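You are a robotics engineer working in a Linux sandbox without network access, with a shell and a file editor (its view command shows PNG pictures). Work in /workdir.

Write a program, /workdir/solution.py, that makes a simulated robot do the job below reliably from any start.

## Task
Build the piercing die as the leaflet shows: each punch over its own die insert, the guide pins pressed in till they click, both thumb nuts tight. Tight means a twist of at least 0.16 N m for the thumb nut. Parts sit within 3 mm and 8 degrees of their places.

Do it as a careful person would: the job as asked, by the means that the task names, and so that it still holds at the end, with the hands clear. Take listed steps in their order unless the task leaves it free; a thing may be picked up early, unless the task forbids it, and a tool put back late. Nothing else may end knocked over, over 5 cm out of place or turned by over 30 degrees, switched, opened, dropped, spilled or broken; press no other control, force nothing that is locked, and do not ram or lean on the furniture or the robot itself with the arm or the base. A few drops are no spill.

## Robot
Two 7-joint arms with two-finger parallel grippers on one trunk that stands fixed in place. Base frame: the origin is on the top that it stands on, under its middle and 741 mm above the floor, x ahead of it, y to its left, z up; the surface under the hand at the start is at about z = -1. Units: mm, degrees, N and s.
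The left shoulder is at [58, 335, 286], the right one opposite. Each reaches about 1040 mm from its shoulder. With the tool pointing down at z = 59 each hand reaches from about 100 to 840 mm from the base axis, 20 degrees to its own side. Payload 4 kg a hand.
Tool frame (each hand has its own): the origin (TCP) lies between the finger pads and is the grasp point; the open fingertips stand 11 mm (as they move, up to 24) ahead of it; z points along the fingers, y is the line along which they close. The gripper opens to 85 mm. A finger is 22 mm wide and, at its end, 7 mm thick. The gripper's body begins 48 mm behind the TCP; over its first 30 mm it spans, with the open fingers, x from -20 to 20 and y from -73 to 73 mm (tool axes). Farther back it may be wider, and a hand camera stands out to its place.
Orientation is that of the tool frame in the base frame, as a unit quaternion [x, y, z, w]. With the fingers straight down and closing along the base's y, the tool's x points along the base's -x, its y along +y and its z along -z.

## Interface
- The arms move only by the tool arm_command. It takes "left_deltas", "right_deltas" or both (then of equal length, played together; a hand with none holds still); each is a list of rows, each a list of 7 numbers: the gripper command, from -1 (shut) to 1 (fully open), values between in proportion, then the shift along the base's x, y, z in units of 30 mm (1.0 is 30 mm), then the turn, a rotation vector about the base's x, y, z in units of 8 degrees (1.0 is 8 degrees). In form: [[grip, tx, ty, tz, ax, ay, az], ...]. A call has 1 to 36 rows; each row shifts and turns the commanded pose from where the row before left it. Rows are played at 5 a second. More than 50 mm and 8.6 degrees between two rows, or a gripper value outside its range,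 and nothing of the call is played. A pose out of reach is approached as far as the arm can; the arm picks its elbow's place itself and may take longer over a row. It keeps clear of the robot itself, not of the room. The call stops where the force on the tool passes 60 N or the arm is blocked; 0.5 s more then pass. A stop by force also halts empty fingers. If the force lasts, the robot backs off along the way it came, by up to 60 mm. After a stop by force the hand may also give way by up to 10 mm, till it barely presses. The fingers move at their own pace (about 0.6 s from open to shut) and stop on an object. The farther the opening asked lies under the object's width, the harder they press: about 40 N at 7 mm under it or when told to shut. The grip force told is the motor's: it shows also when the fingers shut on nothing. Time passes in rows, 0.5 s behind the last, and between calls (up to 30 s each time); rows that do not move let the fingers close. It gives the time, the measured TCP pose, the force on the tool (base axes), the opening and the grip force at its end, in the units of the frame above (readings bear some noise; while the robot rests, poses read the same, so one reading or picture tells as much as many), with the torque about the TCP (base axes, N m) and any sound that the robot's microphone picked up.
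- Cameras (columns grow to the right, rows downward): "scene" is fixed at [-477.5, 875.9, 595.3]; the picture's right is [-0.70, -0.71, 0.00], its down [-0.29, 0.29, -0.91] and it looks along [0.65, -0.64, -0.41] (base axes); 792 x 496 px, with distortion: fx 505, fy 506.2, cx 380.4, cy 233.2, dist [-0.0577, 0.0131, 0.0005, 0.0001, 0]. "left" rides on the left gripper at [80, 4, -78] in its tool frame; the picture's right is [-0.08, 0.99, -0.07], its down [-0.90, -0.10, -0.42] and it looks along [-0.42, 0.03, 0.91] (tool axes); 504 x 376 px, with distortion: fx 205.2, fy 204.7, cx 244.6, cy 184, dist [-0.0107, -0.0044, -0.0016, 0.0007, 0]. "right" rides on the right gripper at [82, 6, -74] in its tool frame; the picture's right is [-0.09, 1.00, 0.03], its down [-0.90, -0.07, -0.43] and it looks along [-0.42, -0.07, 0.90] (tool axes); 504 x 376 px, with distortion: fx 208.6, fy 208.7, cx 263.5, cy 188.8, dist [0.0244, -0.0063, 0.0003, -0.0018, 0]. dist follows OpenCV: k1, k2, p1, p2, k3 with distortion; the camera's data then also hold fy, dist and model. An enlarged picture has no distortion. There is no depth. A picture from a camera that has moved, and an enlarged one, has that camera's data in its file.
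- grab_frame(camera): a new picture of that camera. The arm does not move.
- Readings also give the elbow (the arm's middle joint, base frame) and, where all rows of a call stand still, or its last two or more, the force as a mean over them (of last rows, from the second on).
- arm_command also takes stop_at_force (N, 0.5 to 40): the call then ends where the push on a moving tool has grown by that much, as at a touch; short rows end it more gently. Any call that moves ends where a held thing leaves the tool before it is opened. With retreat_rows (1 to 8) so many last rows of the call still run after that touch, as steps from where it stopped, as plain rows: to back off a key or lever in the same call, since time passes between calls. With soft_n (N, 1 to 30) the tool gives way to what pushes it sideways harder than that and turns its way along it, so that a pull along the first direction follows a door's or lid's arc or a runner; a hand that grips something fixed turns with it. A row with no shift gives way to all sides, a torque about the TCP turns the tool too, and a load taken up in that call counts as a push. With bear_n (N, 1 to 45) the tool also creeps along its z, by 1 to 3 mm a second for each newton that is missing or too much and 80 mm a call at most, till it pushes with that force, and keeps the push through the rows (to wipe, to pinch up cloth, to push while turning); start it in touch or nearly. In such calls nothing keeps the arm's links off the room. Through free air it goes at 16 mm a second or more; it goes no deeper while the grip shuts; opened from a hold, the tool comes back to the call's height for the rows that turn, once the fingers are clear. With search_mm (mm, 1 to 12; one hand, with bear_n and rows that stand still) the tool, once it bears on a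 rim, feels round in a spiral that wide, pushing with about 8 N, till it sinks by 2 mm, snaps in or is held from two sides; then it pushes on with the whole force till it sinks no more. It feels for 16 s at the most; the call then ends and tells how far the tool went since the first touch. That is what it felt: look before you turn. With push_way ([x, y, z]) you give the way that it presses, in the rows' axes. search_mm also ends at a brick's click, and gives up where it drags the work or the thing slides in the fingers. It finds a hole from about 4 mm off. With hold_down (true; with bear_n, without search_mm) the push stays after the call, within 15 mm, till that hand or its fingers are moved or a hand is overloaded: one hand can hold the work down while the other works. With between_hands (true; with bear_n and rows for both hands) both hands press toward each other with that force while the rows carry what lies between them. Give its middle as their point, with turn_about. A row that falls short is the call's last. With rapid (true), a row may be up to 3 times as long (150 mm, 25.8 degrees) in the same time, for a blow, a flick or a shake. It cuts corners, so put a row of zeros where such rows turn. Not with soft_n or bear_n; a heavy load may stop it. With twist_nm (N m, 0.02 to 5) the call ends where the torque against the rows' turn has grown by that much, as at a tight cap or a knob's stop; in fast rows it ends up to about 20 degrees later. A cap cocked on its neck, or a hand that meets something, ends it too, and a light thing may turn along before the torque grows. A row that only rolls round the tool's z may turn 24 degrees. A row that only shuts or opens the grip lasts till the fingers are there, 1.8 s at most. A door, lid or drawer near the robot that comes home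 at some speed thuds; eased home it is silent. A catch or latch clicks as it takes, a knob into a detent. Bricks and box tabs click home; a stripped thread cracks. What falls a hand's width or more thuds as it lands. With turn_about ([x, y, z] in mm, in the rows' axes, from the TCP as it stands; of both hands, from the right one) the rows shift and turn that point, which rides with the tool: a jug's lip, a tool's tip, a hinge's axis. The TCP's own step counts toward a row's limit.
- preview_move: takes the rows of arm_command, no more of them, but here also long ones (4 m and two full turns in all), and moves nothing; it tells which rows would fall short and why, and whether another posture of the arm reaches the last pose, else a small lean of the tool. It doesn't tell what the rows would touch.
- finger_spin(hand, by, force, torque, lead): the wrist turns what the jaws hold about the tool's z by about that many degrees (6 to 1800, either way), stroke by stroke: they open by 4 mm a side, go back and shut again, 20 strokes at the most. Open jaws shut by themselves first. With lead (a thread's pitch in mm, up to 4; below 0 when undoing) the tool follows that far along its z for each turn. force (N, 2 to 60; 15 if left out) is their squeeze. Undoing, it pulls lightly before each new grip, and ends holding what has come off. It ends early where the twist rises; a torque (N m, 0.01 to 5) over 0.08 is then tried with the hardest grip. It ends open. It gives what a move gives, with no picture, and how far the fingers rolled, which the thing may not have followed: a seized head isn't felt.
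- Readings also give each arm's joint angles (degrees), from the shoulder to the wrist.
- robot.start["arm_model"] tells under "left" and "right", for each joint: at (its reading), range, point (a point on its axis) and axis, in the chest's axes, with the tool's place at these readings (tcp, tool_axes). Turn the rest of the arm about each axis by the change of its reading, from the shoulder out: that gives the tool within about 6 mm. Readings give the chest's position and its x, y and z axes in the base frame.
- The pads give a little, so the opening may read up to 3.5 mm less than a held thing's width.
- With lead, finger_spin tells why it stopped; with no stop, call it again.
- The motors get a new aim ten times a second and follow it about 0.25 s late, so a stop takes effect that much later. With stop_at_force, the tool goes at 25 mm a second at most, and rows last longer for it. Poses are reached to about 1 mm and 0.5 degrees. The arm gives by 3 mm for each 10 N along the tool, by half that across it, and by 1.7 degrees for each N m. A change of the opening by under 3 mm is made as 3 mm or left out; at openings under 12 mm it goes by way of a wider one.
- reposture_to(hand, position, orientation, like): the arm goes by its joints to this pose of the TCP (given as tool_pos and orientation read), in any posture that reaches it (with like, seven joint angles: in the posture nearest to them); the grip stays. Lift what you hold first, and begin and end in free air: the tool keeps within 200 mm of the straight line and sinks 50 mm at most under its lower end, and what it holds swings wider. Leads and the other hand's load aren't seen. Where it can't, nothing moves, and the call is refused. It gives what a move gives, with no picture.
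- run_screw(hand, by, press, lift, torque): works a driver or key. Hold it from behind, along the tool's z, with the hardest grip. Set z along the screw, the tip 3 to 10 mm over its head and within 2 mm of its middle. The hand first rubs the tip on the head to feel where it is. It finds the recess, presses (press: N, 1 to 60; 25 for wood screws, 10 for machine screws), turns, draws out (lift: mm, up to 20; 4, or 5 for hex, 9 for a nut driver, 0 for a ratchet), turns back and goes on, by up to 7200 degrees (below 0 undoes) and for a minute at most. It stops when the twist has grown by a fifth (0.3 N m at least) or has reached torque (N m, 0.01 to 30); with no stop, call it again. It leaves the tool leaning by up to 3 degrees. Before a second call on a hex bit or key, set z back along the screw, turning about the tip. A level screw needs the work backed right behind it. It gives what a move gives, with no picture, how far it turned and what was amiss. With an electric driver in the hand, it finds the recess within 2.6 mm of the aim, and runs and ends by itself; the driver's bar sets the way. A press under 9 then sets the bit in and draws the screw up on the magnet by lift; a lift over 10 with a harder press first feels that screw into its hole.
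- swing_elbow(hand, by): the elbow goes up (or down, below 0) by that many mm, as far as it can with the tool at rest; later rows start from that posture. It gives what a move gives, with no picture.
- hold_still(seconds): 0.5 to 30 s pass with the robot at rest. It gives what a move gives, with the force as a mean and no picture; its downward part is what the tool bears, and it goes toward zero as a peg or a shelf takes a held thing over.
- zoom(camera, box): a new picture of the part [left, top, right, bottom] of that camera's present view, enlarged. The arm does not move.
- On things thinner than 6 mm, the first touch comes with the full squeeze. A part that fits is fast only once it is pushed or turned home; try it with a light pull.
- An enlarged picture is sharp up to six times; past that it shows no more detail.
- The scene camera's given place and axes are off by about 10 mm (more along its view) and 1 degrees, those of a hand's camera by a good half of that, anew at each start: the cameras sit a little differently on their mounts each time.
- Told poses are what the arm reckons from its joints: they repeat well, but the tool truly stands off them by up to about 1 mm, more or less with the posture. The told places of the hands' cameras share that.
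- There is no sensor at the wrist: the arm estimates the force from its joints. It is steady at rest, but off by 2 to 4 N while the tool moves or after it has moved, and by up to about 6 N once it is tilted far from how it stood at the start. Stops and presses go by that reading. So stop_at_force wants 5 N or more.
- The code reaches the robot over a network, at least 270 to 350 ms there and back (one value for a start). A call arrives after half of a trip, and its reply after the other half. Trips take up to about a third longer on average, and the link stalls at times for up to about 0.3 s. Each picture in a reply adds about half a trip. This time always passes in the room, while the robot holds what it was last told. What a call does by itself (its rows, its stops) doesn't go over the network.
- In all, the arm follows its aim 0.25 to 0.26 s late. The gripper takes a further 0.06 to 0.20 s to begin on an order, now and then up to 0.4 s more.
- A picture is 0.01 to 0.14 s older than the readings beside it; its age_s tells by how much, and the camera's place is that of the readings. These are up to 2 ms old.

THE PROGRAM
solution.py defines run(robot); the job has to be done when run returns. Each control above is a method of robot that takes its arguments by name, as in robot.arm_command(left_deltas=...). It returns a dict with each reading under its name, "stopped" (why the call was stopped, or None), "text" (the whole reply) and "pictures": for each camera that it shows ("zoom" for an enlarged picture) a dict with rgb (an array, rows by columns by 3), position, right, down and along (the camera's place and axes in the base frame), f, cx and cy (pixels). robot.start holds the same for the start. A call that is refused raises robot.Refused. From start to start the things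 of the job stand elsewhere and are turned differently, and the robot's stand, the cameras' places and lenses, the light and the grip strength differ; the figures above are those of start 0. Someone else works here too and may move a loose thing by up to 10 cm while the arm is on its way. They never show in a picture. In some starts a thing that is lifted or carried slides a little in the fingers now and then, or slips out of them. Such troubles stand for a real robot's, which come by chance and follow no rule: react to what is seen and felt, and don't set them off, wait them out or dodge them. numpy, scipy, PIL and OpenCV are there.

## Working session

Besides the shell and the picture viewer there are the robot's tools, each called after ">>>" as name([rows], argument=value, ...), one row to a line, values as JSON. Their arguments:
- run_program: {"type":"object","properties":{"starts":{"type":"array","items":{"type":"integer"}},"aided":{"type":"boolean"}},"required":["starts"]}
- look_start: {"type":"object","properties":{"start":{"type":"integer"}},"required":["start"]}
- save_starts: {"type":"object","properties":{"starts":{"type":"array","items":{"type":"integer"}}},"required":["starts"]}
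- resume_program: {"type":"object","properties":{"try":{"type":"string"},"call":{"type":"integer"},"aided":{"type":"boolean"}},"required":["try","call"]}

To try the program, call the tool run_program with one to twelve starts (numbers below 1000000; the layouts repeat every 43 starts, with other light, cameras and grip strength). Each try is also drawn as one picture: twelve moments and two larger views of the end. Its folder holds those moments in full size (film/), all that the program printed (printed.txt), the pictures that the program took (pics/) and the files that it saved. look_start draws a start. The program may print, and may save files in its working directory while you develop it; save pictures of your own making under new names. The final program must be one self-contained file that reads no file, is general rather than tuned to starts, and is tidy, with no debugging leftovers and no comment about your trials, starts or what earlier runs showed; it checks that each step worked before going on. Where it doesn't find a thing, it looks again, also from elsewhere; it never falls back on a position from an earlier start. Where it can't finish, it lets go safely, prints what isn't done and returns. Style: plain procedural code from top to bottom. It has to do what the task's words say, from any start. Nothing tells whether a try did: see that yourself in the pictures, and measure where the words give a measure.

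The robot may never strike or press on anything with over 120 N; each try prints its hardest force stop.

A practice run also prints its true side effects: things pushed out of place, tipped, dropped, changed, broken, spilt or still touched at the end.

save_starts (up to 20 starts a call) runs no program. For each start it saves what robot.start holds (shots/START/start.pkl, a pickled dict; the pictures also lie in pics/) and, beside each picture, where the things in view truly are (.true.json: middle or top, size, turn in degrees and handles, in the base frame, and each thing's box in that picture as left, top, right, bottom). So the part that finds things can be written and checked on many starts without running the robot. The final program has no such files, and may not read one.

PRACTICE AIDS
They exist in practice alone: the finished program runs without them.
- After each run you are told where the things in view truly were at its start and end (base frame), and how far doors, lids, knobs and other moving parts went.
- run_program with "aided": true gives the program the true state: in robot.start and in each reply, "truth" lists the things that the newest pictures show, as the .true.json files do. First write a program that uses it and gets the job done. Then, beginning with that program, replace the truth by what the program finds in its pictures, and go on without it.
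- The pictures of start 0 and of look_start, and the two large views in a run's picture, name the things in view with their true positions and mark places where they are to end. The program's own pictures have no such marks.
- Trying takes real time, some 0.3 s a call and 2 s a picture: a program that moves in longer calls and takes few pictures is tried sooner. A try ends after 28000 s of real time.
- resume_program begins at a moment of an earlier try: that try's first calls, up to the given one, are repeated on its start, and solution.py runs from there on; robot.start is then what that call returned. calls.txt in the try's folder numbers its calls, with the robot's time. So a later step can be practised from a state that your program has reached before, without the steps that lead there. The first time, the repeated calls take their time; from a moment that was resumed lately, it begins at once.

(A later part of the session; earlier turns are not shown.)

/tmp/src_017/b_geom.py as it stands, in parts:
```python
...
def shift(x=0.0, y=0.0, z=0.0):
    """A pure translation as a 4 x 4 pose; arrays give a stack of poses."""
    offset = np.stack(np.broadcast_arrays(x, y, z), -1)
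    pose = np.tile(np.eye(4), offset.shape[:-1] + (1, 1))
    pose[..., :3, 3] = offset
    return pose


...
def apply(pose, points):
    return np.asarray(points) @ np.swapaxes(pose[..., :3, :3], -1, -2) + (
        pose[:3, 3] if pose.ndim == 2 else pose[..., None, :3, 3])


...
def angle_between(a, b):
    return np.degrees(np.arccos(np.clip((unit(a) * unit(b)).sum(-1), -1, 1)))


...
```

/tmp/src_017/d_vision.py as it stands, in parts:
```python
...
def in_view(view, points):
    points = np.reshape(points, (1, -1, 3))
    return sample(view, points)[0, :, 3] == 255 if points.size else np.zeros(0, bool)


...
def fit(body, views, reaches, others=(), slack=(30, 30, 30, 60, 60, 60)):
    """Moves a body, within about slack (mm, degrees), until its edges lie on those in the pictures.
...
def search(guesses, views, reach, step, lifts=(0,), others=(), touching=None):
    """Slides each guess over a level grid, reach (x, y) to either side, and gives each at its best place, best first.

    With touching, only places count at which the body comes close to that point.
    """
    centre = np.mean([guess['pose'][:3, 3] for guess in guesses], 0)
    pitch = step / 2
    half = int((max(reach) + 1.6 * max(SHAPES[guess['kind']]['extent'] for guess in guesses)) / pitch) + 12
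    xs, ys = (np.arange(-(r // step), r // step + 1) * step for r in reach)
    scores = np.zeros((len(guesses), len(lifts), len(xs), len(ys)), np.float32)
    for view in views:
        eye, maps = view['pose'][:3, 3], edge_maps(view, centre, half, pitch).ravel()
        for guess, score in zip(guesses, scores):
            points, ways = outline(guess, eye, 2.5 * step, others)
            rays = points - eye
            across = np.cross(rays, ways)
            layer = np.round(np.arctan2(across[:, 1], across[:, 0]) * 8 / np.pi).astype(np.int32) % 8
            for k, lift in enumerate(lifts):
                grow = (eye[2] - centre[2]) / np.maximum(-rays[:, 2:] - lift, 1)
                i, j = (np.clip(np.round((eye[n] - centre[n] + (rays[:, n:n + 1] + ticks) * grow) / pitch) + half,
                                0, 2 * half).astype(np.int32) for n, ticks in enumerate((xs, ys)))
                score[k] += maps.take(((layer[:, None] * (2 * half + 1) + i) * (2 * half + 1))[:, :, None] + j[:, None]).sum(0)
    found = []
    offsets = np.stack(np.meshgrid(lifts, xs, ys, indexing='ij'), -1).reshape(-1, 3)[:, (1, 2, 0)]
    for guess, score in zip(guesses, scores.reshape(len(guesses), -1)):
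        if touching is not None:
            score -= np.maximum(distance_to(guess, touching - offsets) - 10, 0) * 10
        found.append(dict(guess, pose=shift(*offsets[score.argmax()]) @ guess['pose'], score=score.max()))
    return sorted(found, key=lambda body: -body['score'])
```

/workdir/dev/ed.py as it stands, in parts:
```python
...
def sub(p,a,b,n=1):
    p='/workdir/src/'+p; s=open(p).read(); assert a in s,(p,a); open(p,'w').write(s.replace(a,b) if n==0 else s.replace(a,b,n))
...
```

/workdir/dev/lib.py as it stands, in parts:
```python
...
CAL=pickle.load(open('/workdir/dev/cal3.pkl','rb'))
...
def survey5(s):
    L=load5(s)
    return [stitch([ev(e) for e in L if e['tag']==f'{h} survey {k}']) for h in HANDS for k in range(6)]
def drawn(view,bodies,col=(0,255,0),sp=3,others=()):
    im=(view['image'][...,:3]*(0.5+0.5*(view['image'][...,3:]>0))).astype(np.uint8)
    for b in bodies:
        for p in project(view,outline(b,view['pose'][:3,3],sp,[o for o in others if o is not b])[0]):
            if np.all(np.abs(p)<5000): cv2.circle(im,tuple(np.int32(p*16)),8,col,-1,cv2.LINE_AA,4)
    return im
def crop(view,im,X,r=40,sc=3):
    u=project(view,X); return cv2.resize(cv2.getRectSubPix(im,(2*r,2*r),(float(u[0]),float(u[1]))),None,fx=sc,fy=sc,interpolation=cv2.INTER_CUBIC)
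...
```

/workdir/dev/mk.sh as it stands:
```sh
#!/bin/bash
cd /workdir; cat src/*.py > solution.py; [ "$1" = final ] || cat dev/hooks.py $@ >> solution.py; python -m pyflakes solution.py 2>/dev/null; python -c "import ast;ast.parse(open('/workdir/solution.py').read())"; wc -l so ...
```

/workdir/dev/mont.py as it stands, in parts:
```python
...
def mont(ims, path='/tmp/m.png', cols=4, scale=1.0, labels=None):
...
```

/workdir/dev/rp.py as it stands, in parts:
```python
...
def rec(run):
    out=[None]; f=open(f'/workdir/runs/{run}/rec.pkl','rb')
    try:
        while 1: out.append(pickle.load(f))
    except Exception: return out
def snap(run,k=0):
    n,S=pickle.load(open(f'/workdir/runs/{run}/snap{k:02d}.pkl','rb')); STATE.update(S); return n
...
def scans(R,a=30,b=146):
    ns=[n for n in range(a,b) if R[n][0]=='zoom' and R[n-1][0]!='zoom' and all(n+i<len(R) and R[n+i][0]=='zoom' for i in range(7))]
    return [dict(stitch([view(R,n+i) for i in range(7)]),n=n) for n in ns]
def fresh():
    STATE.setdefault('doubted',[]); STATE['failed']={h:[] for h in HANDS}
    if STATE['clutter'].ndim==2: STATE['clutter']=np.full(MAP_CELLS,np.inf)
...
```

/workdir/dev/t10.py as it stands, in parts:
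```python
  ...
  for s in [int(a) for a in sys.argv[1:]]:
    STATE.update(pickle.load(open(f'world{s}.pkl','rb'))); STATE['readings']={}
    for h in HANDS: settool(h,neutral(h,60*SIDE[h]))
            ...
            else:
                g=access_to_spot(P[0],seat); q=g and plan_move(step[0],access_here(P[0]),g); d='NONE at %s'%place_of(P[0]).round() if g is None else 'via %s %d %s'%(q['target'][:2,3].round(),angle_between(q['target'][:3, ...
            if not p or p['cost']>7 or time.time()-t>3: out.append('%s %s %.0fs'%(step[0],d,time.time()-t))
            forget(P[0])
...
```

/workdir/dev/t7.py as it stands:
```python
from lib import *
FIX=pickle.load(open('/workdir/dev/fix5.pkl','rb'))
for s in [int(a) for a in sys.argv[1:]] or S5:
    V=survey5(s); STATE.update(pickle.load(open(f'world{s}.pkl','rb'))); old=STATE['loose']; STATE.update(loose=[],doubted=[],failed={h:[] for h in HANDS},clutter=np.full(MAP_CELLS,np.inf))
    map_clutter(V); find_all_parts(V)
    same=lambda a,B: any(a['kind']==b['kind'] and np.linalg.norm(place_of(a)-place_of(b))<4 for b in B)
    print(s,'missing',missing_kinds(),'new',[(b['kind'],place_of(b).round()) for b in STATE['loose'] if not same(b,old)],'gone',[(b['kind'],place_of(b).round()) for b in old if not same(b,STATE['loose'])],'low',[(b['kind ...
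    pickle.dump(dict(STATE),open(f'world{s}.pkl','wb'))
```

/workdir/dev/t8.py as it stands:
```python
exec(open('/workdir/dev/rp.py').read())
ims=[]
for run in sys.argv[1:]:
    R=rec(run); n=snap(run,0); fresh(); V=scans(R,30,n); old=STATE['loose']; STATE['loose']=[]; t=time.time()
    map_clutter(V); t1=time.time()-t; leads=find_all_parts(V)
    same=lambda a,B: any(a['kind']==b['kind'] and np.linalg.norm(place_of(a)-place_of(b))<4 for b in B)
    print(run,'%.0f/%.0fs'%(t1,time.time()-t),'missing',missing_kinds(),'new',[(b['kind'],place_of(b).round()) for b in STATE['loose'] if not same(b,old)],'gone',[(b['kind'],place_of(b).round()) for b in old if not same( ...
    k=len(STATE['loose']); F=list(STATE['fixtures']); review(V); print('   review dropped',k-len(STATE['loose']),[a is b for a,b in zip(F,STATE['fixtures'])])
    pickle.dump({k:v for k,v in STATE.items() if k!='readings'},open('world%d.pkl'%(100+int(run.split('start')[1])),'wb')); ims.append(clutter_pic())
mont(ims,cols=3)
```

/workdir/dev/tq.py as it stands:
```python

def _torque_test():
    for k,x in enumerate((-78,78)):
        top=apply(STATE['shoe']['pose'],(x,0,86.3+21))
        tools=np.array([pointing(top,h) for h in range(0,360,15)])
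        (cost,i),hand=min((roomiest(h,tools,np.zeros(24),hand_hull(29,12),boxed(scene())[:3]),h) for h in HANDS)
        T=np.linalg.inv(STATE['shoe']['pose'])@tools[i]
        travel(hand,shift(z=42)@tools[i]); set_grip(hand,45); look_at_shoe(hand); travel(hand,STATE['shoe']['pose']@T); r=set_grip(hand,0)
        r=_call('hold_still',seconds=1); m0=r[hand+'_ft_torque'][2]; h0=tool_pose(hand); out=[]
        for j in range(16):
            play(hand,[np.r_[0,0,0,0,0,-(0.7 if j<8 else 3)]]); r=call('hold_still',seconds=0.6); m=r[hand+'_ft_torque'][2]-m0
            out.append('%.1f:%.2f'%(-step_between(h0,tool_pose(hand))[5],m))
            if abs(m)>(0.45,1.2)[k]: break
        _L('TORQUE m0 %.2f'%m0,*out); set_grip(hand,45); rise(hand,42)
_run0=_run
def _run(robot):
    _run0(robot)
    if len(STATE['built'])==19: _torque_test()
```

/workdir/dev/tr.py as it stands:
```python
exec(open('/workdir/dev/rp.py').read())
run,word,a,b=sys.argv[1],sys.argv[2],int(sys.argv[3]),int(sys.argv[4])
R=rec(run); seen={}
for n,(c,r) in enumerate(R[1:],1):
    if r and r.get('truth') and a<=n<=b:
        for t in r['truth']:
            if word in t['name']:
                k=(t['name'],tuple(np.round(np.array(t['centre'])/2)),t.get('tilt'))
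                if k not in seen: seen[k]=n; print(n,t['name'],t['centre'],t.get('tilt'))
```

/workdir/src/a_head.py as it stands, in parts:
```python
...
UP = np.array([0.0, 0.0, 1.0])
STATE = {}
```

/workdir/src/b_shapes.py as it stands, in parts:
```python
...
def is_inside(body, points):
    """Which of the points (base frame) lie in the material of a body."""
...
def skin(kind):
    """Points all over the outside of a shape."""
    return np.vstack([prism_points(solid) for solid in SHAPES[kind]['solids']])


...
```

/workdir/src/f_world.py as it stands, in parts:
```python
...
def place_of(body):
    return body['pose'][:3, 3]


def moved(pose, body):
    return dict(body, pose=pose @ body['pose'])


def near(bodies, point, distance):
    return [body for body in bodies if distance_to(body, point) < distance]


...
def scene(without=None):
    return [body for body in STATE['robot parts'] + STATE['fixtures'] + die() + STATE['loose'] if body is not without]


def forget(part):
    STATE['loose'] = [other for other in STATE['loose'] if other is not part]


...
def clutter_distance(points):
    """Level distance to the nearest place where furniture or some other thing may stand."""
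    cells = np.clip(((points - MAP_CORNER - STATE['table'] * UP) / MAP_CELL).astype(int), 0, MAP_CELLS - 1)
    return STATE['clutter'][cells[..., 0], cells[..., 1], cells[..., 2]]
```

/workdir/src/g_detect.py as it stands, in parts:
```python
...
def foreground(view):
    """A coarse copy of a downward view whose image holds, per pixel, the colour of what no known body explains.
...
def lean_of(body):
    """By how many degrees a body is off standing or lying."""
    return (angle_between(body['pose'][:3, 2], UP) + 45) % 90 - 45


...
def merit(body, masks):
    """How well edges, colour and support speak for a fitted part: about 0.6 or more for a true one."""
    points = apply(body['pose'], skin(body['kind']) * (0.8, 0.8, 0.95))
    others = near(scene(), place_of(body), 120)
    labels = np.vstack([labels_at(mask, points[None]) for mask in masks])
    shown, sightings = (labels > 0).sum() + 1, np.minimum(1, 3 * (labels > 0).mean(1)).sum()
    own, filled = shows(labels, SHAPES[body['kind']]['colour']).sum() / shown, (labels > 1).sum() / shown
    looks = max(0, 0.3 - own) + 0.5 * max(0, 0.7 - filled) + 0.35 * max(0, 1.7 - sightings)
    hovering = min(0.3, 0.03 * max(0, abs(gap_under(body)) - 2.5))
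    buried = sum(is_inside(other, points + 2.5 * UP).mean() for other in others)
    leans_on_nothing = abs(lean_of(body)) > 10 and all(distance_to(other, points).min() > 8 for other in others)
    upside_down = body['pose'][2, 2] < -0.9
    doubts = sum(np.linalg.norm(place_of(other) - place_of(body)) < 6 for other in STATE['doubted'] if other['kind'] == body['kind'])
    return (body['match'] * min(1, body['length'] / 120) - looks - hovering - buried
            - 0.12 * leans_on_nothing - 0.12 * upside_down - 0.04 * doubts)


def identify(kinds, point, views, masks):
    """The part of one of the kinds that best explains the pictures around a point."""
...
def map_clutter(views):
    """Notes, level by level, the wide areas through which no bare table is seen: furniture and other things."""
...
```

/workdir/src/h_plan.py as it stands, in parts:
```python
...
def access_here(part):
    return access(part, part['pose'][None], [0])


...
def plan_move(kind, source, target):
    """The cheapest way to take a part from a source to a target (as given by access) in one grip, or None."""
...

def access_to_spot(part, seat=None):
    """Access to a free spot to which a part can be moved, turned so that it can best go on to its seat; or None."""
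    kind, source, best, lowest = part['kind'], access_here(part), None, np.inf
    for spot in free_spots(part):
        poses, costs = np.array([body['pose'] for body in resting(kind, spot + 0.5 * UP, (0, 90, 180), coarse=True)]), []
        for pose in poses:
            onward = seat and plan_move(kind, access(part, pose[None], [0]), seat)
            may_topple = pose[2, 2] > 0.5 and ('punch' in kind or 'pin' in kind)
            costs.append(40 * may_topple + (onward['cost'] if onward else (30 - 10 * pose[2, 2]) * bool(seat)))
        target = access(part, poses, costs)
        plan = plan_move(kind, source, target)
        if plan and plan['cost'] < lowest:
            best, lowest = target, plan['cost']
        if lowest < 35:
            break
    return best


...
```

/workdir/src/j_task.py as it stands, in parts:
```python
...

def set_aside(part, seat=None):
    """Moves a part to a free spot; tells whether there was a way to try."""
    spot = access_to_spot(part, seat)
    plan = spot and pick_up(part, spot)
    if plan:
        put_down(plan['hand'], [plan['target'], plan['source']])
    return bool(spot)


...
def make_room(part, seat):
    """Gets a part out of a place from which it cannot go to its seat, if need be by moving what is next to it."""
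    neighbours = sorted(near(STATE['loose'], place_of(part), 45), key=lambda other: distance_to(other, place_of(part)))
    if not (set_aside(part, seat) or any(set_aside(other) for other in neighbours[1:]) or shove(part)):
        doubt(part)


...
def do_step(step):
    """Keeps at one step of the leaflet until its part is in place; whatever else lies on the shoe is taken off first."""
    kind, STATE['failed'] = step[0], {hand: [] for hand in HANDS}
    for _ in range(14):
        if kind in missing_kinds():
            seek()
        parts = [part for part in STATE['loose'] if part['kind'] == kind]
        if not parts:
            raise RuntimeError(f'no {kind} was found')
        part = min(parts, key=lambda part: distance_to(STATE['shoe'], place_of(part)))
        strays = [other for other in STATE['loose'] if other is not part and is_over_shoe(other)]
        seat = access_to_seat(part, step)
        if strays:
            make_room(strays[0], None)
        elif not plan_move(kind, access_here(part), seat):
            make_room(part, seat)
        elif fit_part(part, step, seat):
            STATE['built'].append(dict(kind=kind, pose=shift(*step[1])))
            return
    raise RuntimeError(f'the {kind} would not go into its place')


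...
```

View /tmp/m.png

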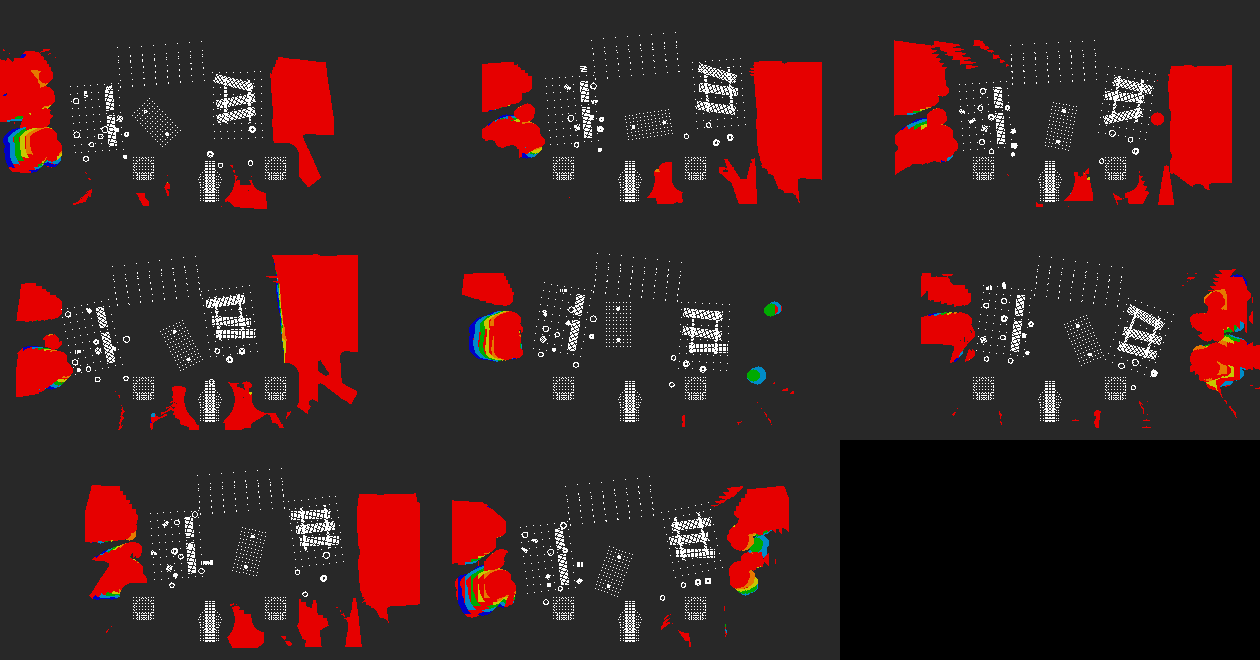

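```bash
cd /workdir/dev && cat > /tmp/a.py <<'E'
exec(open('/workdir/dev/rp.py').read())
R=rec('017_start1'); n=snap('017_start1',0); fresh(); V=scans(R,30,n); map_clutter(V)
p=[b for b in STATE['loose'] if b['kind']=='spacer' and abs(place_of(b)[0]-189)<3][0]; forget(p)
M=[foreground(v) for v in V]; print(merit(p,M),p['match'],p['merit'],[ (o['kind'],is_inside(o,apply(p['pose'],skin('spacer')*(0.8,0.8,0.95))+2.5*UP).mean()) for o in near(scene(),place_of(p),60)],clutter_distance(place_of(p)))
b=identify(['spacer'],place_of(p)+5*UP,V,M); print(b['merit'],b['match'],place_of(b))
mont([crop(v,drawn(v,[p]+STATE['fixtures'][:1]),place_of(p),45,3) for v in V if in_view(v,place_of(p))[0]],cols=4)
E
python3 /tmp/a.py; sed -i "s/STATE\['readings'\]={}/STATE['readings']={}; STATE['failed']={h:[] for h in HANDS}/; s/d='NONE at %s'%place_of(P\[0\]).round() if g is None/d='SHOVE %s %s'%(place_of(P[0]).round(),plan_shove(P[0])[2]) if g is None/; s/p\['cost'\]>7 or time.time()-t>3/p['cost']>19 or time.time()-t>5/" t10.py; (timeout 560 python3 t10.py 100 101 103 107 2 11 > /tmp/o1.txt 2>&1 &); timeout 560 python3 t10.py 109 112 115 118 14 19; sleep 20; cat /tmp/o1.txt
```

```text
0.26635398783501 0.5996873211683433 0.5996873211683433 [('parts board', np.float64(0.3333333333333333))] 109.19300079345703
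0.2718960858728859 0.508007196983997 [189.48 366.36   6.89]
109 38 s: guide pin l c24 b38/52 g12 r6 2s | spacer l c8 b38/38 g12 r0 9s | thumb nut l c45 b0/0 g12 r-0 0s | thumb nut via [220. -80.] 0 r c11 b38/38 g12 5s
112 30 s: guide pin via [220.   0.] 89 l c30 b29/0 g12 6s | thumb nut via [220.   0.] 0 r c20 b31/12 g12 5s
115 29 s: guide pin l c29 b38/52 g12 r6 2s | guide pin via [400.   0.] 89 r c27 b15/15 g12 8s | thumb nut via [220.   0.] 0 r c8 b9/12 g12 4s
118 39 s: guide pin r c26 b38/52 g5 r6 2s | guide pin r c53 b38/52 g12 r6 2s | spacer via [420. -20.] 90 l c16 b30/0 g12 10s | thumb nut via [420. -20.] 0 r c9 b25/25 g12 6s | thumb nut l c47 b0/0 g12 r0 0s
14 39 s: guide pin via [220.  40.] 89 l c29 b15/15 g12 7s | guide pin l c27 b38/52 g5 r6 2s | spacer l c18 b25/25 g12 r15 8s | thumb nut l c37 b0/0 g12 r0 0s | thumb nut via [220.  40.] 0 r c12 b25/25 g12 5s
19 30 s: guide pin l c37 b38/52 g12 r6 3s | guide pin via [240.  20.] 89 l c24 b0/0 g12 6s | thumb nut l c29 b0/0 g12 r0 0s | thumb nut via [220.   0.] 0 l c12 b12/12 g12 4s
100 50 s: guide pin via [240.  40.] 89 l c28 b0/0 g12 7s | guide pin SHOVE [462. 504.  16.] [ 17.5  -30.31   0.  ] 18s | thumb nut via [220.  20.] 0 l c23 b25/25 g12 6s
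101 35 s: guide pin l c25 b38/52 g12 r6 2s | guide pin via [420.   0.] 89 r c21 b1/0 g12 6s | thumb nut via [420.   0.] 0 r c8 b11/12 g12 4s | thumb nut via [420.   0.] 0 r c9 b24/25 g12 5s
103 33 s: small insert l c28 b38/38 g5 r6 2s | guide pin l c37 b38/52 g12 r6 2s | thumb nut via [380.  80.] 0 r c11 b25/25 g12 6s
107 42 s: guide pin via [400. 320.] 89 l c24 b0/0 g12 11s | guide pin via [400. 320.] 89 l c30 b15/0 g12 11s
2 26 s: guide pin via [220. 100.] 89 l c31 b12/12 g12 5s | guide pin l c25 b38/52 g5 r6 2s | large punch r c19 b33/52 g12 r15 3s
11 35 s: guide pin l c27 b38/52 g5 r6 2s | guide pin via [440.  80.] 89 l c21 b0/0 g12 7s | spacer l c8 b25/25 g12 r0 5s | thumb nut via [440.  80.] 0 r c12 b16/38 g12 6s
```

View /tmp/m.png

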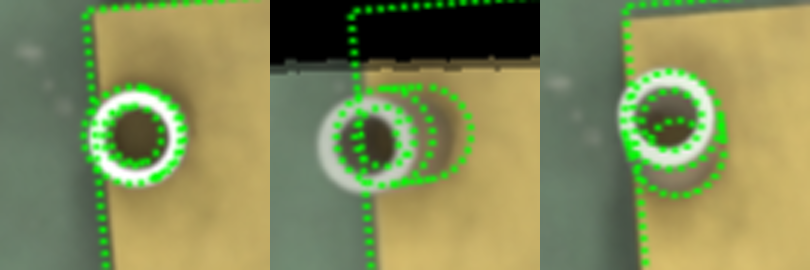

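```bash
cd /workdir && cat > /tmp/e.py <<'E'
exec(open('/workdir/dev/ed.py').read())
sub('d_vision.py','''    offsets = np.stack(np.meshgrid(lifts, xs, ys, indexing='ij'), -1).reshape(-1, 3)[:, (1, 2, 0)]
    for guess, score in zip(guesses, scores.reshape(len(guesses), -1)):
''','''    for (guess, lift), score in zip(product(guesses, lifts), scores.reshape(-1, len(xs) * len(ys))):
        offsets = np.stack(np.meshgrid(xs, ys, lift, indexing='ij'), -1).reshape(-1, 3)
''')
sub('d_vision.py','''"""Slides each guess over a level grid, reach (x, y) to either side, and gives each at its best place, best first.''','''"""Slides each guess, at each lift, over a level grid that spans reach (x, y) to either side; gives the best places first.''')
sub('h_plan.py','''def access_to_spot(part, seat=None):''','''def access_to_spot(part, seat, limit):''')
sub('h_plan.py',"access_here(part), None, np.inf","access_here(part), None, limit")
sub('h_plan.py',"        if lowest < 35:\n","        if best and lowest < 35:\n")
sub('j_task.py','''def set_aside(part, seat=None):
    """Moves a part to a free spot; tells whether there was a way to try."""
    spot = access_to_spot(part, seat)''','''def set_aside(part, seat=None, limit=np.inf):
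    """Moves a part to a free spot; tells whether there was a way to try that costs less than the limit."""
    spot = access_to_spot(part, seat, limit)''')
sub('j_task.py','''        elif not plan_move(kind, access_here(part), seat):
            make_room(part, seat)
''','''        elif not (plan := plan_move(kind, access_here(part), seat)):
            make_room(part, seat)
        elif plan['cost'] > 27 and set_aside(part, seat, plan['cost'] - 2):
            continue
''')
E
python3 /tmp/e.py; cd dev;  (python3 t7.py 2 11 14 15 19 > /tmp/o7.txt 2>&1 &) ; python3 t8.py 017_start{1,3,12,15,18} | grep -v "dropped 0 .True, True"; sleep 20; cat /tmp/o7.txt; cat fake.py
```

```text
017_start1 1/22s missing ['spacer'] new [] gone [('spacer', array([189., 365.,   2.]))] low [('small insert', 0.57)]
017_start3 1/18s missing [] new [] gone [] low [('spacer', 0.6)]
017_start12 1/15s missing [] new [] gone [] low []
017_start15 1/17s missing [] new [('collar', array([ 129., -476.,    1.]))] gone [('collar', array([458., 441.,   6.]))] low [('collar', 0.57), ('collar', 0.55)]
017_start18 1/13s missing [] new [] gone [] low []
2 missing [] new [] gone [] low []
11 missing [] new [] gone [] low []
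14 missing [] new [] gone [] low []
15 missing [] new [('backing plate', array([ 459., -528.,   12.]))] gone [('backing plate', array([ 460., -527.,   19.]))] low [('large punch', 0.52)]
19 missing [] new [] gone [] low []
"""dry run with a kinematic fake robot and blank pictures, to catch plain errors"""
exec(open('lib.py').read())
class R:
    class Refused(Exception): pass
    def __init__(s):
        s.start=pickle.load(open('/workdir/shots/0/start.pkl','rb')); s.T={h:st_tool(s.start,h) for h in HANDS}; s.w=dict.fromkeys(HANDS,85); s.t=0
    def rep(s,**k):
        r=dict(stopped=None,text='',t=s.t,**k)
        for h in HANDS: r.update({h+'_tool_pos':s.T[h][:3,3].round(1).tolist(),h+'_orientation':Rotation.from_matrix(s.T[h][:3,:3]).as_quat(),h+'_gripper_width':s.w[h],h+'_ft_force':[0,0,0],h+'_ft_torque':[0,0,0]})
        return r
    def arm_command(s,**k):
        for h in HANDS:
            for r in k.get(h+'_deltas',[]):
                st=np.array(r[1:])*(30,30,30,8,8,8); assert np.linalg.norm(st[:3])<=50 and np.linalg.norm(st[3:])<=8.6; s.T[h]=nudged(s.T[h],st); s.w[h]=(r[0]+1)*42.5; s.t+=.2
        s.t+=.9; return s.rep()
    def reposture_to(s,hand,position,orientation,like):
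        s.T[hand]=st_tool({'a_tool_pos':position,'a_orientation':orientation},'a'); s.t+=6; return s.rep()
    def finger_spin(s,**k): return s.rep()
    def zoom(s,camera,box):
        P=s.T[camera]@STATE['cameras'][camera]['told']; s.t+=.6; assert 0<=box[0]<box[2]<=504 and 0<=box[1]<box[3]<=376
        return s.rep(pictures=dict(zoom=dict(rgb=np.random.randint(100,104,(376,504,3),np.uint8),position=P[:3,3],right=P[:3,0],down=P[:3,1],along=P[:3,2],f=205,cx=250,cy=188)))
exec(open('hooks.py').read()); os.chdir('/tmp')
W=pickle.load(open('/workdir/dev/world0.pkl','rb'))
def explore():
    STATE.update({k:W[k] for k in ('table','shoe','fixtures','clutter')}); print(calibrate('left')); STATE.update({k:W[k] for k in ('table','shoe','fixtures','clutter')})
    for h in HANDS: STATE['cameras'][h].update(W['cameras'][h])
    print([(v['hand'][0],place_of(v).round(),round(heading_of(v['tool']))) for v in survey()]); STATE['loose']=W['loose']
_fit=fit
def fit(b,*a,**k): _fit(b,*a,**k); return dict(b,match=.8,length=999)
def holding(h): return bool(STATE['held'])
run(R())
```

```bash
cd /workdir/dev && python3 tr.py 017_start1 spacer 0 200; cat > /tmp/a.py <<'E'
exec(open('/workdir/dev/rp.py').read())
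print([t['centre'] for t in CAL[15,'truth'] if 'backing' in t['name']], CAL[15,'left'][1][2]-22)
R=rec('017_start1'); n=snap('017_start1',0); fresh(); V=scans(R,30,n); map_clutter(V)
p=[b for b in STATE['loose'] if b['kind']=='spacer' and abs(place_of(b)[0]-189)<3][0]; forget(p)
print('table',STATE['table'],place_of(STATE['fixtures'][0]),[t for t in R[1][1]['truth'] if 'board' in t['name'] or 'tray' in t['name']])
M=[foreground(v) for v in V]; _m=merit
def merit(b,M): m=_m(b,M); print(b['kind'],place_of(b),round(angle_between(b['pose'][:3,2],UP)),'%.2f %.2f'%(b['match'],m),b['length']); return m
b=identify(['spacer'],place_of(p)+5*UP,V,M)
V2=[v for v in V if in_view(v,place_of(p))[0]]
q=fit(moved(shift(z=6),p),V2,(3,2,1.5,1),slack=(5,5,5,.1,.1,.1)); print(place_of(q),q['match'],[place_of(v) for v in V2])
V=survey5(15); STATE.update(pickle.load(open(f'world15.pkl','rb'))); p=[b for b in STATE['loose'] if b['kind']=='backing plate'][0]; forget(p); M=[foreground(v) for v in V]; print(place_of(STATE['fixtures'][1])); identify([p['kind']],place_of(p),V,M)
E
python3 /tmp/a.py
```

```text
1 pillar spacer [189.0, 364.0, 14.0] 0
1 pillar spacer [254.0, 150.0, 8.0] 41
[[460.0, -526.0, 19.0]] -5.0
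table -6.123568857795059 [350.69 290.03   3.99] []
spacer [188.96 365.02   1.89] 0 0.60 0.27 430.5
spacer [191.05 364.24  11.96] 0 0.50 0.50 619.5
spacer [191.5  364.84   6.78] 88 0.26 -0.03 472.5
spacer [194.2  364.42  15.96] 90 0.24 0.22 573.0
spacer [195.4  364.06  15.97] 90 0.16 0.11 573.0
spacer [189.48 366.36   6.89] 17 0.51 0.27 481.5
spacer [189.08 365.93   5.1 ] 20 0.35 0.05 484.5
spacer [188.66 363.92   6.66] 10 0.51 0.17 456.0
spacer [188.77 366.4    8.02] 40 0.34 0.20 549.0
spacer [187.36 366.9    9.54] 41 0.29 0.17 547.5
spacer [188.9  370.12   7.37] 48 0.33 0.10 529.5
spacer [188.9  362.7    7.92] 66 0.23 0.04 531.0
spacer [188.76 364.31   8.61] 69 0.23 0.04 546.0
spacer [191.29 363.16  20.44] 69 0.21 0.21 573.0
[188.74 363.69   7.39] 0.6657085114005519 [array([226.51, 371.05, 397.88]), array([441.56, 387.79, 398.38]), array([223.02, 188.44, 395.47])]
[ 440.52 -529.73    6.26]
backing plate [ 460.35 -526.98   18.58] 0 0.69 0.69 1659.4680736148373
backing plate [ 459.97 -527.14   18.99] 7 0.72 0.72 1457.2290596350658
backing plate [ 459.54 -527.91   12.61] 3 0.74 0.71 1254.9900456552944
```

```bash
cd /workdir && cat > /tmp/e.py <<'E'
exec(open('/workdir/dev/ed.py').read())
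sub('g_detect.py',"- 0.12 * leans_on_nothing - 0.12 * upside_down","- 0.05 * (abs(lean_of(body)) > 1) - 0.08 * leans_on_nothing - 0.12 * upside_down")
E
python3 /tmp/e.py; cd dev; sed -i 's/    def finger_spin(s,\*\*k): return s.rep()/    def finger_spin(s,**k): return dict(s.rep(),**{"stopped":"torque asked for","fingers rolled":2000,k["hand"]+"_gripper_width":37})/' fake.py; (python3 t7.py > /tmp/o7.txt 2>&1 &) ; timeout 500 python3 fake.py | cut -c1-300; tail -3 /tmp/log.txt | cut -c1-200; grep -c False /tmp/log.txt; sleep 30; grep -v "missing \[\] new \[\] gone \[\] low \[\]" /tmp/o7.txt; cd ..; dev/mk.sh dev/tq.py
```

```text
False
[('l', array([214., 729., 400.]), 0), ('l', array([434., 729., 400.]), 0), ('l', array([434., 529., 400.]), 0), ('l', array([214., 529., 400.]), 0), ('l', array([202., 333., 400.]), -75), ('l', array([434., 329., 400.]), 0), ('l', array([434., 129., 400.]), 0), ('l', array([206., 129., 400.]), -45),
Stopped: no guide pin was found. Not fitted: guide pin, guide pin, spacer, spacer, stripper plate, spring, spring, holder plate, small punch, square punch, large punch, collar, collar, backing plate, thumb nut, thumb nut
 491  727.8   . rep {} [235.0, -633.1, 330.0] F [0, 0, 0] M 0 w 85 
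 491  727.8 travel right [235.0 -633.1 330.0 t180.0 h-60.0] -> True  
 491  727.8 END cpu 50 MB 260 built 3
2
1867 solution.py
```

>>> run_program(starts=[0,1,3,9,18,7], aided=true)

```text
start 0: the program ran to its end; ended at 1596 s after 828 calls; force stops 0; side effects: none; picture: runs/018_start0/film.png
truly, at the start (base frame, mm): die shoe middle [287.0, 269.0, 54.0], turned -136.0 degrees; small round die insert middle [178.0, 593.0, 22.0], turned -71.0 degrees; small round piercing punch middle [117.0, 425.0, 25.0], turned -39.0 degrees; square die insert middle [307.0, 451.0, 22.0], turned -19.0 degrees; square piercing punch middle [250.0, 468.0, 37.0], turned -82.0 degrees; large round die insert middle [253.0, 527.0, 22.0], turned 126.0 degrees; large round piercing punch middle [229.0, 418.0, 25.0], turned 126.0 degrees; pillar spacer middle [106.0, 620.0, 7.0], turned -87.0 degrees; urethane spring middle [227.0, 667.0, 23.0], turned -71.0 degrees; pillar spacer middle [218.0, 548.0, 19.0], turned -80.0 degrees; urethane spring middle [395.0, 669.0, 23.0], turned 13.0 degrees; stripper plate middle [325.0, -131.0, 23.0], turned -78.0 degrees; punch holder plate middle [395.0, -128.0, 24.0], turned 100.0 degrees; backing plate middle [485.0, -119.0, 23.0], turned 76.0 degrees; guide pin middle [462.0, 504.0, 18.0], turned -132.0 degrees; thumb nut middle [254.0, -211.0, 18.0], turned -50.0 degrees
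truly, at the end (base frame, mm): die shoe middle [287.0, 269.0, 54.0], turned -136.0 degrees; small round die insert middle [315.0, 296.0, 20.0], turned 73.0 degrees; small round piercing punch middle [117.0, 425.0, 25.0], turned -39.0 degrees; square die insert middle [287.0, 269.0, 20.0], turned -136.0 degrees; square piercing punch middle [250.0, 468.0, 37.0], turned -82.0 degrees; large round die insert middle [258.0, 241.0, 20.0], turned 36.0 degrees; large round piercing punch middle [229.0, 418.0, 25.0], turned 126.0 degrees; pillar spacer middle [106.0, 620.0, 7.0], turned -87.0 degrees; urethane spring middle [227.0, 667.0, 23.0], turned -71.0 degrees; pillar spacer middle [218.0, 548.0, 19.0], turned -80.0 degrees; urethane spring middle [395.0, 669.0, 23.0], turned 13.0 degrees; pillar collar middle [85.0, -203.0, 5.0], turned 13.0 degrees; stripper plate middle [325.0, -131.0, 23.0], turned -78.0 degrees; punch holder plate middle [395.0, -128.0, 24.0], turned 100.0 degrees; backing plate middle [485.0, -119.0, 23.0], turned 76.0 degrees; guide pin middle [286.0, 326.0, 24.0], turned -116.0 degrees
Stopped: the guide pin would not go into its place. Not fitted: guide pin, spacer, spacer, stripper plate, spring, spring, holder plate, small punch, square punch, large punch, collar, collar, backing plate, thumb nut, thumb nut

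start 1: the program ran to its end; ended at 2001 s after 959 calls; force stops 0; side effects: none; picture: runs/018_start1/film.png
truly, at the start (base frame, mm): die shoe middle [276.0, -94.0, 49.0], turned 98.0 degrees; small round die insert middle [174.0, 268.0, 5.0], turned 30.0 degrees; small round piercing punch middle [151.0, 152.0, 21.0], turned -4.0 degrees; square die insert middle [260.0, 265.0, 17.0], turned 100.0 degrees; square piercing punch middle [312.0, 192.0, 33.0], turned -88.0 degrees; large round die insert middle [307.0, 296.0, 17.0], turned 66.0 degrees; large round piercing punch middle [302.0, 142.0, 21.0], turned -178.0 degrees; pillar spacer middle [189.0, 364.0, 14.0], turned -68.0 degrees; urethane spring middle [467.0, 183.0, 19.0], turned -44.0 degrees; pillar collar middle [218.0, -281.0, 1.0], turned 171.0 degrees; pillar spacer middle [254.0, 150.0, 8.0], turned 180.0 degrees; urethane spring middle [553.0, 232.0, 7.0], turned -80.0 degrees; pillar collar middle [275.0, -393.0, 13.0], turned -150.0 degrees; stripper plate middle [452.0, -443.0, 18.0], turned 82.0 degrees; punch holder plate middle [533.0, -437.0, 19.0], turned -108.0 degrees; backing plate middle [361.0, -431.0, 18.0], turned 81.0 degrees
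truly, at the end (base frame, mm): die shoe middle [276.0, -94.0, 49.0], turned 98.0 degrees; square die insert middle [276.0, -94.0, 15.0], turned -172.0 degrees; square piercing punch middle [276.0, -94.0, 61.0], turned -83.0 degrees; large round die insert middle [270.0, -54.0, 15.0], turned 71.0 degrees; large round piercing punch middle [270.0, -54.0, 61.0], turned 174.0 degrees; urethane spring middle [287.0, -172.0, 53.0], turned -37.0 degrees; pillar spacer middle [287.0, -171.0, 24.0], turned 105.0 degrees; urethane spring middle [264.0, -17.0, 53.0], turned -151.0 degrees; stripper plate middle [276.0, -94.0, 36.0], turned 98.0 degrees; punch holder plate middle [276.0, -94.0, 70.0], turned 98.0 degrees; backing plate middle [276.0, -94.0, 92.0], turned -82.0 degrees; guide pin middle [312.0, -49.0, 19.0], turned 35.0 degrees; thumb nut middle [287.0, -171.0, 104.0], turned 147.0 degrees; guide pin middle [323.0, -127.0, 19.0], turned 4.0 degrees; thumb nut middle [265.0, -17.0, 104.0], turned 114.0 degrees; die parts board middle [349.0, 291.0, 15.0], turned -85.0 degrees
The die is built.

start 3: the program ran to its end; ended at 1962 s after 956 calls; force stops 0; side effects: none; picture: runs/018_start3/film.png
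truly, at the start (base frame, mm): die shoe middle [269.0, -54.0, 48.0], turned 170.0 degrees; small round piercing punch middle [128.0, 186.0, 19.0], turned -114.0 degrees; square die insert middle [257.0, 327.0, 16.0], turned -106.0 degrees; square piercing punch middle [244.0, 183.0, 19.0], turned 14.0 degrees; large round die insert middle [233.0, -311.0, 16.0], turned 55.0 degrees; large round piercing punch middle [361.0, 214.0, 31.0], turned 0.0 degrees; pillar spacer middle [359.0, 349.0, 13.0], turned 128.0 degrees; urethane spring middle [189.0, 340.0, 17.0], turned -166.0 degrees; pillar collar middle [94.0, -258.0, -1.0], turned 163.0 degrees; pillar spacer middle [172.0, 179.0, 6.0], turned 112.0 degrees; urethane spring middle [443.0, 335.0, 17.0], turned -82.0 degrees; pillar collar middle [201.0, -402.0, -1.0], turned -14.0 degrees; stripper plate middle [319.0, -365.0, 17.0], turned 102.0 degrees; punch holder plate middle [471.0, -413.0, 18.0], turned 77.0 degrees; backing plate middle [414.0, -371.0, 17.0], turned 84.0 degrees; guide pin middle [295.0, 389.0, 12.0], turned -147.0 degrees
truly, at the end (base frame, mm): die shoe middle [269.0, -54.0, 48.0], turned 170.0 degrees; square die insert middle [269.0, -55.0, 14.0], turned -10.0 degrees; square piercing punch middle [269.0, -55.0, 59.0], turned 79.0 degrees; large round piercing punch middle [229.0, -47.0, 59.0], turned 94.0 degrees; pillar spacer middle [192.0, -40.0, 23.0], turned 103.0 degrees; urethane spring middle [345.0, -69.0, 51.0], turned -124.0 degrees; pillar spacer middle [345.0, -68.0, 23.0], turned 148.0 degrees; urethane spring middle [192.0, -41.0, 51.0], turned -137.0 degrees; stripper plate middle [268.0, -55.0, 35.0], turned 170.0 degrees; punch holder plate middle [269.0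, -54.0, 69.0], turned 170.0 degrees; backing plate middle [268.0, -54.0, 90.0], turned 170.0 degrees; guide pin middle [315.0, -20.0, 18.0], turned 36.0 degrees; thumb nut middle [345.0, -68.0, 102.0], turned 27.0 degrees; guide pin middle [238.0, -6.0, 18.0], turned 18.0 degrees; thumb nut middle [192.0, -40.0, 102.0], turned -5.0 degrees; shipping carton back bottom flap middle [32.0, -236.0, -140.0], turned to 0.0 degrees (shut 90.0, open 0.0)
truly, parts that move: shipping carton back bottom flap turns from 90 (shut) to 0 (open) degrees: 0 at the start, 0 to 0 on the way, 0 at the end
The die is built.

start 9: the program ran to its end; ended at 1985 s after 949 calls; force stops 0; side effects: none; picture: runs/018_start9/film.png
truly, at the start (base frame, mm): die shoe middle [377.0, 58.0, 46.0], turned 0.0 degrees; small round die insert middle [326.0, 365.0, 14.0], turned 43.0 degrees; small round piercing punch middle [251.0, 380.0, 29.0], turned -166.0 degrees; square die insert middle [303.0, 433.0, 14.0], turned 140.0 degrees; square piercing punch middle [383.0, 308.0, 29.0], turned 136.0 degrees; large round die insert middle [405.0, 183.0, 2.0], turned 71.0 degrees; large round piercing punch middle [317.0, 192.0, 17.0], turned 140.0 degrees; pillar spacer middle [228.0, 446.0, -1.0], turned -117.0 degrees; urethane spring middle [451.0, 293.0, 15.0], turned 1.0 degrees; pillar spacer middle [176.0, 270.0, -1.0], turned 7.0 degrees; urethane spring middle [356.0, 422.0, 15.0], turned -128.0 degrees; pillar collar middle [211.0, -218.0, -3.0], turned 71.0 degrees; stripper plate middle [428.0, -364.0, 15.0], turned -97.0 degrees; punch holder plate middle [335.0, -360.0, 16.0], turned 82.0 degrees; backing plate middle [260.0, -391.0, 15.0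], turned -91.0 degrees; guide pin middle [433.0, 424.0, 10.0], turned -106.0 degrees
truly, at the end (base frame, mm): die shoe middle [377.0, 58.0, 46.0], turned 0.0 degrees; small round die insert middle [338.0, 58.0, 12.0], turned 19.0 degrees; small round piercing punch middle [338.0, 58.0, 57.0], turned -167.0 degrees; square die insert middle [377.0, 58.0, 12.0], turned 90.0 degrees; square piercing punch middle [377.0, 58.0, 57.0], turned -180.0 degrees; large round die insert middle [417.0, 59.0, 12.0], turned 161.0 degrees; large round piercing punch middle [417.0, 59.0, 57.0], turned -115.0 degrees; pillar spacer middle [456.0, 59.0, 20.0], turned -65.0 degrees; urethane spring middle [300.0, 58.0, 49.0], turned -7.0 degrees; pillar spacer middle [299.0, 58.0, 21.0], turned 12.0 degrees; urethane spring middle [456.0, 58.0, 49.0], turned -131.0 degrees; stripper plate middle [377.0, 59.0, 32.0], turned 0.0 degrees; punch holder plate middle [377.0, 58.0, 66.0], turned 0.0 degrees; backing plate middle [377.0, 58.0, 88.0], turned 1.0 degrees; guide pin middle [416.0, 16.0, 16.0], turned -102.0 degrees; thumb nut middle [455.0, 59.0, 99.0], turned 52.0 degrees
The die is built.

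start 18: the program ran to its end; ended at 2588 s after 1213 calls; force stops 0; side effects: none; picture: runs/018_start18/film.png
truly, at the start (base frame, mm): die shoe middle [242.0, 82.0, 52.0], turned 160.0 degrees; small round die insert middle [156.0, 349.0, 20.0], turned 81.0 degrees; small round piercing punch middle [175.0, 405.0, 36.0], turned 15.0 degrees; square die insert middle [277.0, 250.0, 8.0], turned 179.0 degrees; square piercing punch middle [217.0, 410.0, 36.0], turned 60.0 degrees; large round die insert middle [340.0, 397.0, 20.0], turned 30.0 degrees; large round piercing punch middle [346.0, 324.0, 36.0], turned -92.0 degrees; pillar spacer middle [194.0, 253.0, 9.0], turned -43.0 degrees; urethane spring middle [427.0, 524.0, 22.0], turned -159.0 degrees; pillar collar middle [174.0, -267.0, 4.0], turned 157.0 degrees; pillar spacer middle [89.0, 421.0, 5.0], turned 30.0 degrees; urethane spring middle [472.0, 332.0, 22.0], turned -60.0 degrees; stripper plate middle [478.0, -307.0, 21.0], turned -82.0 degrees; punch holder plate middle [405.0, -295.0, 22.0], turned 96.0 degrees; backing plate middle [334.0, -326.0, 21.0], turned -92.0 degrees; guide pin middle [396.0, 476.0, 16.0], turned 27.0 degrees
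truly, at the end (base frame, mm): die shoe middle [241.0, 81.0, 52.0], turned 161.0 degrees; large round die insert middle [204.0, 94.0, 18.0], turned -40.0 degrees; large round piercing punch middle [204.0, 94.0, 64.0], turned -126.0 degrees; urethane spring middle [168.0, 107.0, 56.0], turned -180.0 degrees; urethane spring middle [315.0, 55.0, 56.0], turned 72.0 degrees; stripper plate middle [242.0, 81.0, 39.0], turned 161.0 degrees; punch holder plate middle [242.0, 81.0, 73.0], turned 161.0 degrees; backing plate middle [242.0, 81.0, 95.0], turned 161.0 degrees; guide pin middle [292.0, 108.0, 22.0], turned 22.0 degrees; thumb nut middle [168.0, 107.0, 107.0], turned -73.0 degrees; guide pin middle [219.0, 133.0, 22.0], turned -36.0 degrees; thumb nut middle [315.0, 55.0, 107.0], turned 107.0 degrees; orange t-shirt middle [143.0, 724.0, 38.0], its own corners (two of the hem, then the upper outer ends) [[34.0, 711.0, 5.0], [158.0, 738.0, -1.0], [60.0, 609.0, 8.0], [57.0, 782.0, -1.0]], the middle of its top edge [263.0, 719.0, 3.0], 13% lying open; die parts board middle [313.0, 410.0, 18.0], turned -83.0 degrees; shop rag middle [473.0, 855.0, 168.0], its own corners [[416.0, 914.0, 160.0], [484.0, 934.0, 161.0], [595.0, 856.0, 186.0], [447.0, 730.0, 162.0]], 53% lying open; piercing die leaflet middle [595.0, 101.0, 130.0], turned -83.0 degrees
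The die is built.

start 7: the program ran to its end; ended at 2788 s after 1891 calls; force stops 0; side effects: none; picture: runs/018_start7/film.png
truly, at the start (base frame, mm): die shoe middle [271.0, 142.0, 51.0], turned -153.0 degrees; small round die insert middle [108.0, 420.0, 7.0], turned 36.0 degrees; small round piercing punch middle [149.0, 656.0, 34.0], turned 23.0 degrees; square die insert middle [244.0, 558.0, 19.0], turned 101.0 degrees; square piercing punch middle [256.0, 480.0, 34.0], turned 169.0 degrees; large round die insert middle [303.0, 417.0, 7.0], turned 59.0 degrees; large round piercing punch middle [290.0, 568.0, 34.0], turned -102.0 degrees; pillar spacer middle [153.0, 607.0, 16.0], turned 162.0 degrees; urethane spring middle [188.0, 672.0, 20.0], turned 108.0 degrees; pillar collar middle [244.0, -36.0, 14.0], turned 29.0 degrees; pillar spacer middle [102.0, 561.0, 4.0], turned -3.0 degrees; urethane spring middle [427.0, 707.0, 20.0], turned -66.0 degrees; pillar collar middle [90.0, -7.0, 2.0], turned 41.0 degrees; stripper plate middle [392.0, -106.0, 20.0], turned -93.0 degrees; punch holder plate middle [491.0, -77.0, 21.0], turned 98.0 degrees; backing plate middle [330.0, -126.0, 20.0], turned -89.0 degrees
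truly, at the end (base frame, mm): die shoe middle [271.0, 142.0, 51.0], turned -153.0 degrees; small round die insert middle [306.0, 160.0, 17.0], turned -130.0 degrees; small round piercing punch middle [306.0, 160.0, 62.0], turned 53.0 degrees; square die insert middle [272.0, 142.0, 17.0], turned 27.0 degrees; square piercing punch middle [272.0, 142.0, 62.0], turned 118.0 degrees; large round die insert middle [236.0, 124.0, 17.0], turned 41.0 degrees; large round piercing punch middle [236.0, 125.0, 62.0], turned -97.0 degrees; pillar spacer middle [202.0, 107.0, 26.0], turned -161.0 degrees; urethane spring middle [340.0, 178.0, 54.0], turned 107.0 degrees; pillar spacer middle [341.0, 177.0, 26.0], turned -144.0 degrees; urethane spring middle [202.0, 107.0, 54.0], turned -48.0 degrees; pillar collar middle [64.0, 8.0, 2.0], turned 38.0 degrees; stripper plate middle [272.0, 142.0, 38.0], turned -153.0 degrees; punch holder plate middle [272.0, 143.0, 72.0], turned -153.0 degrees; backing plate middle [330.0, -126.0, 20.0], turned -89.0 degrees; thumb nut middle [243.0, -160.0, 15.0], turned -46.0 degrees
Stopped: no collar was found. Not fitted: collar, backing plate, thumb nut, thumb nut
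```

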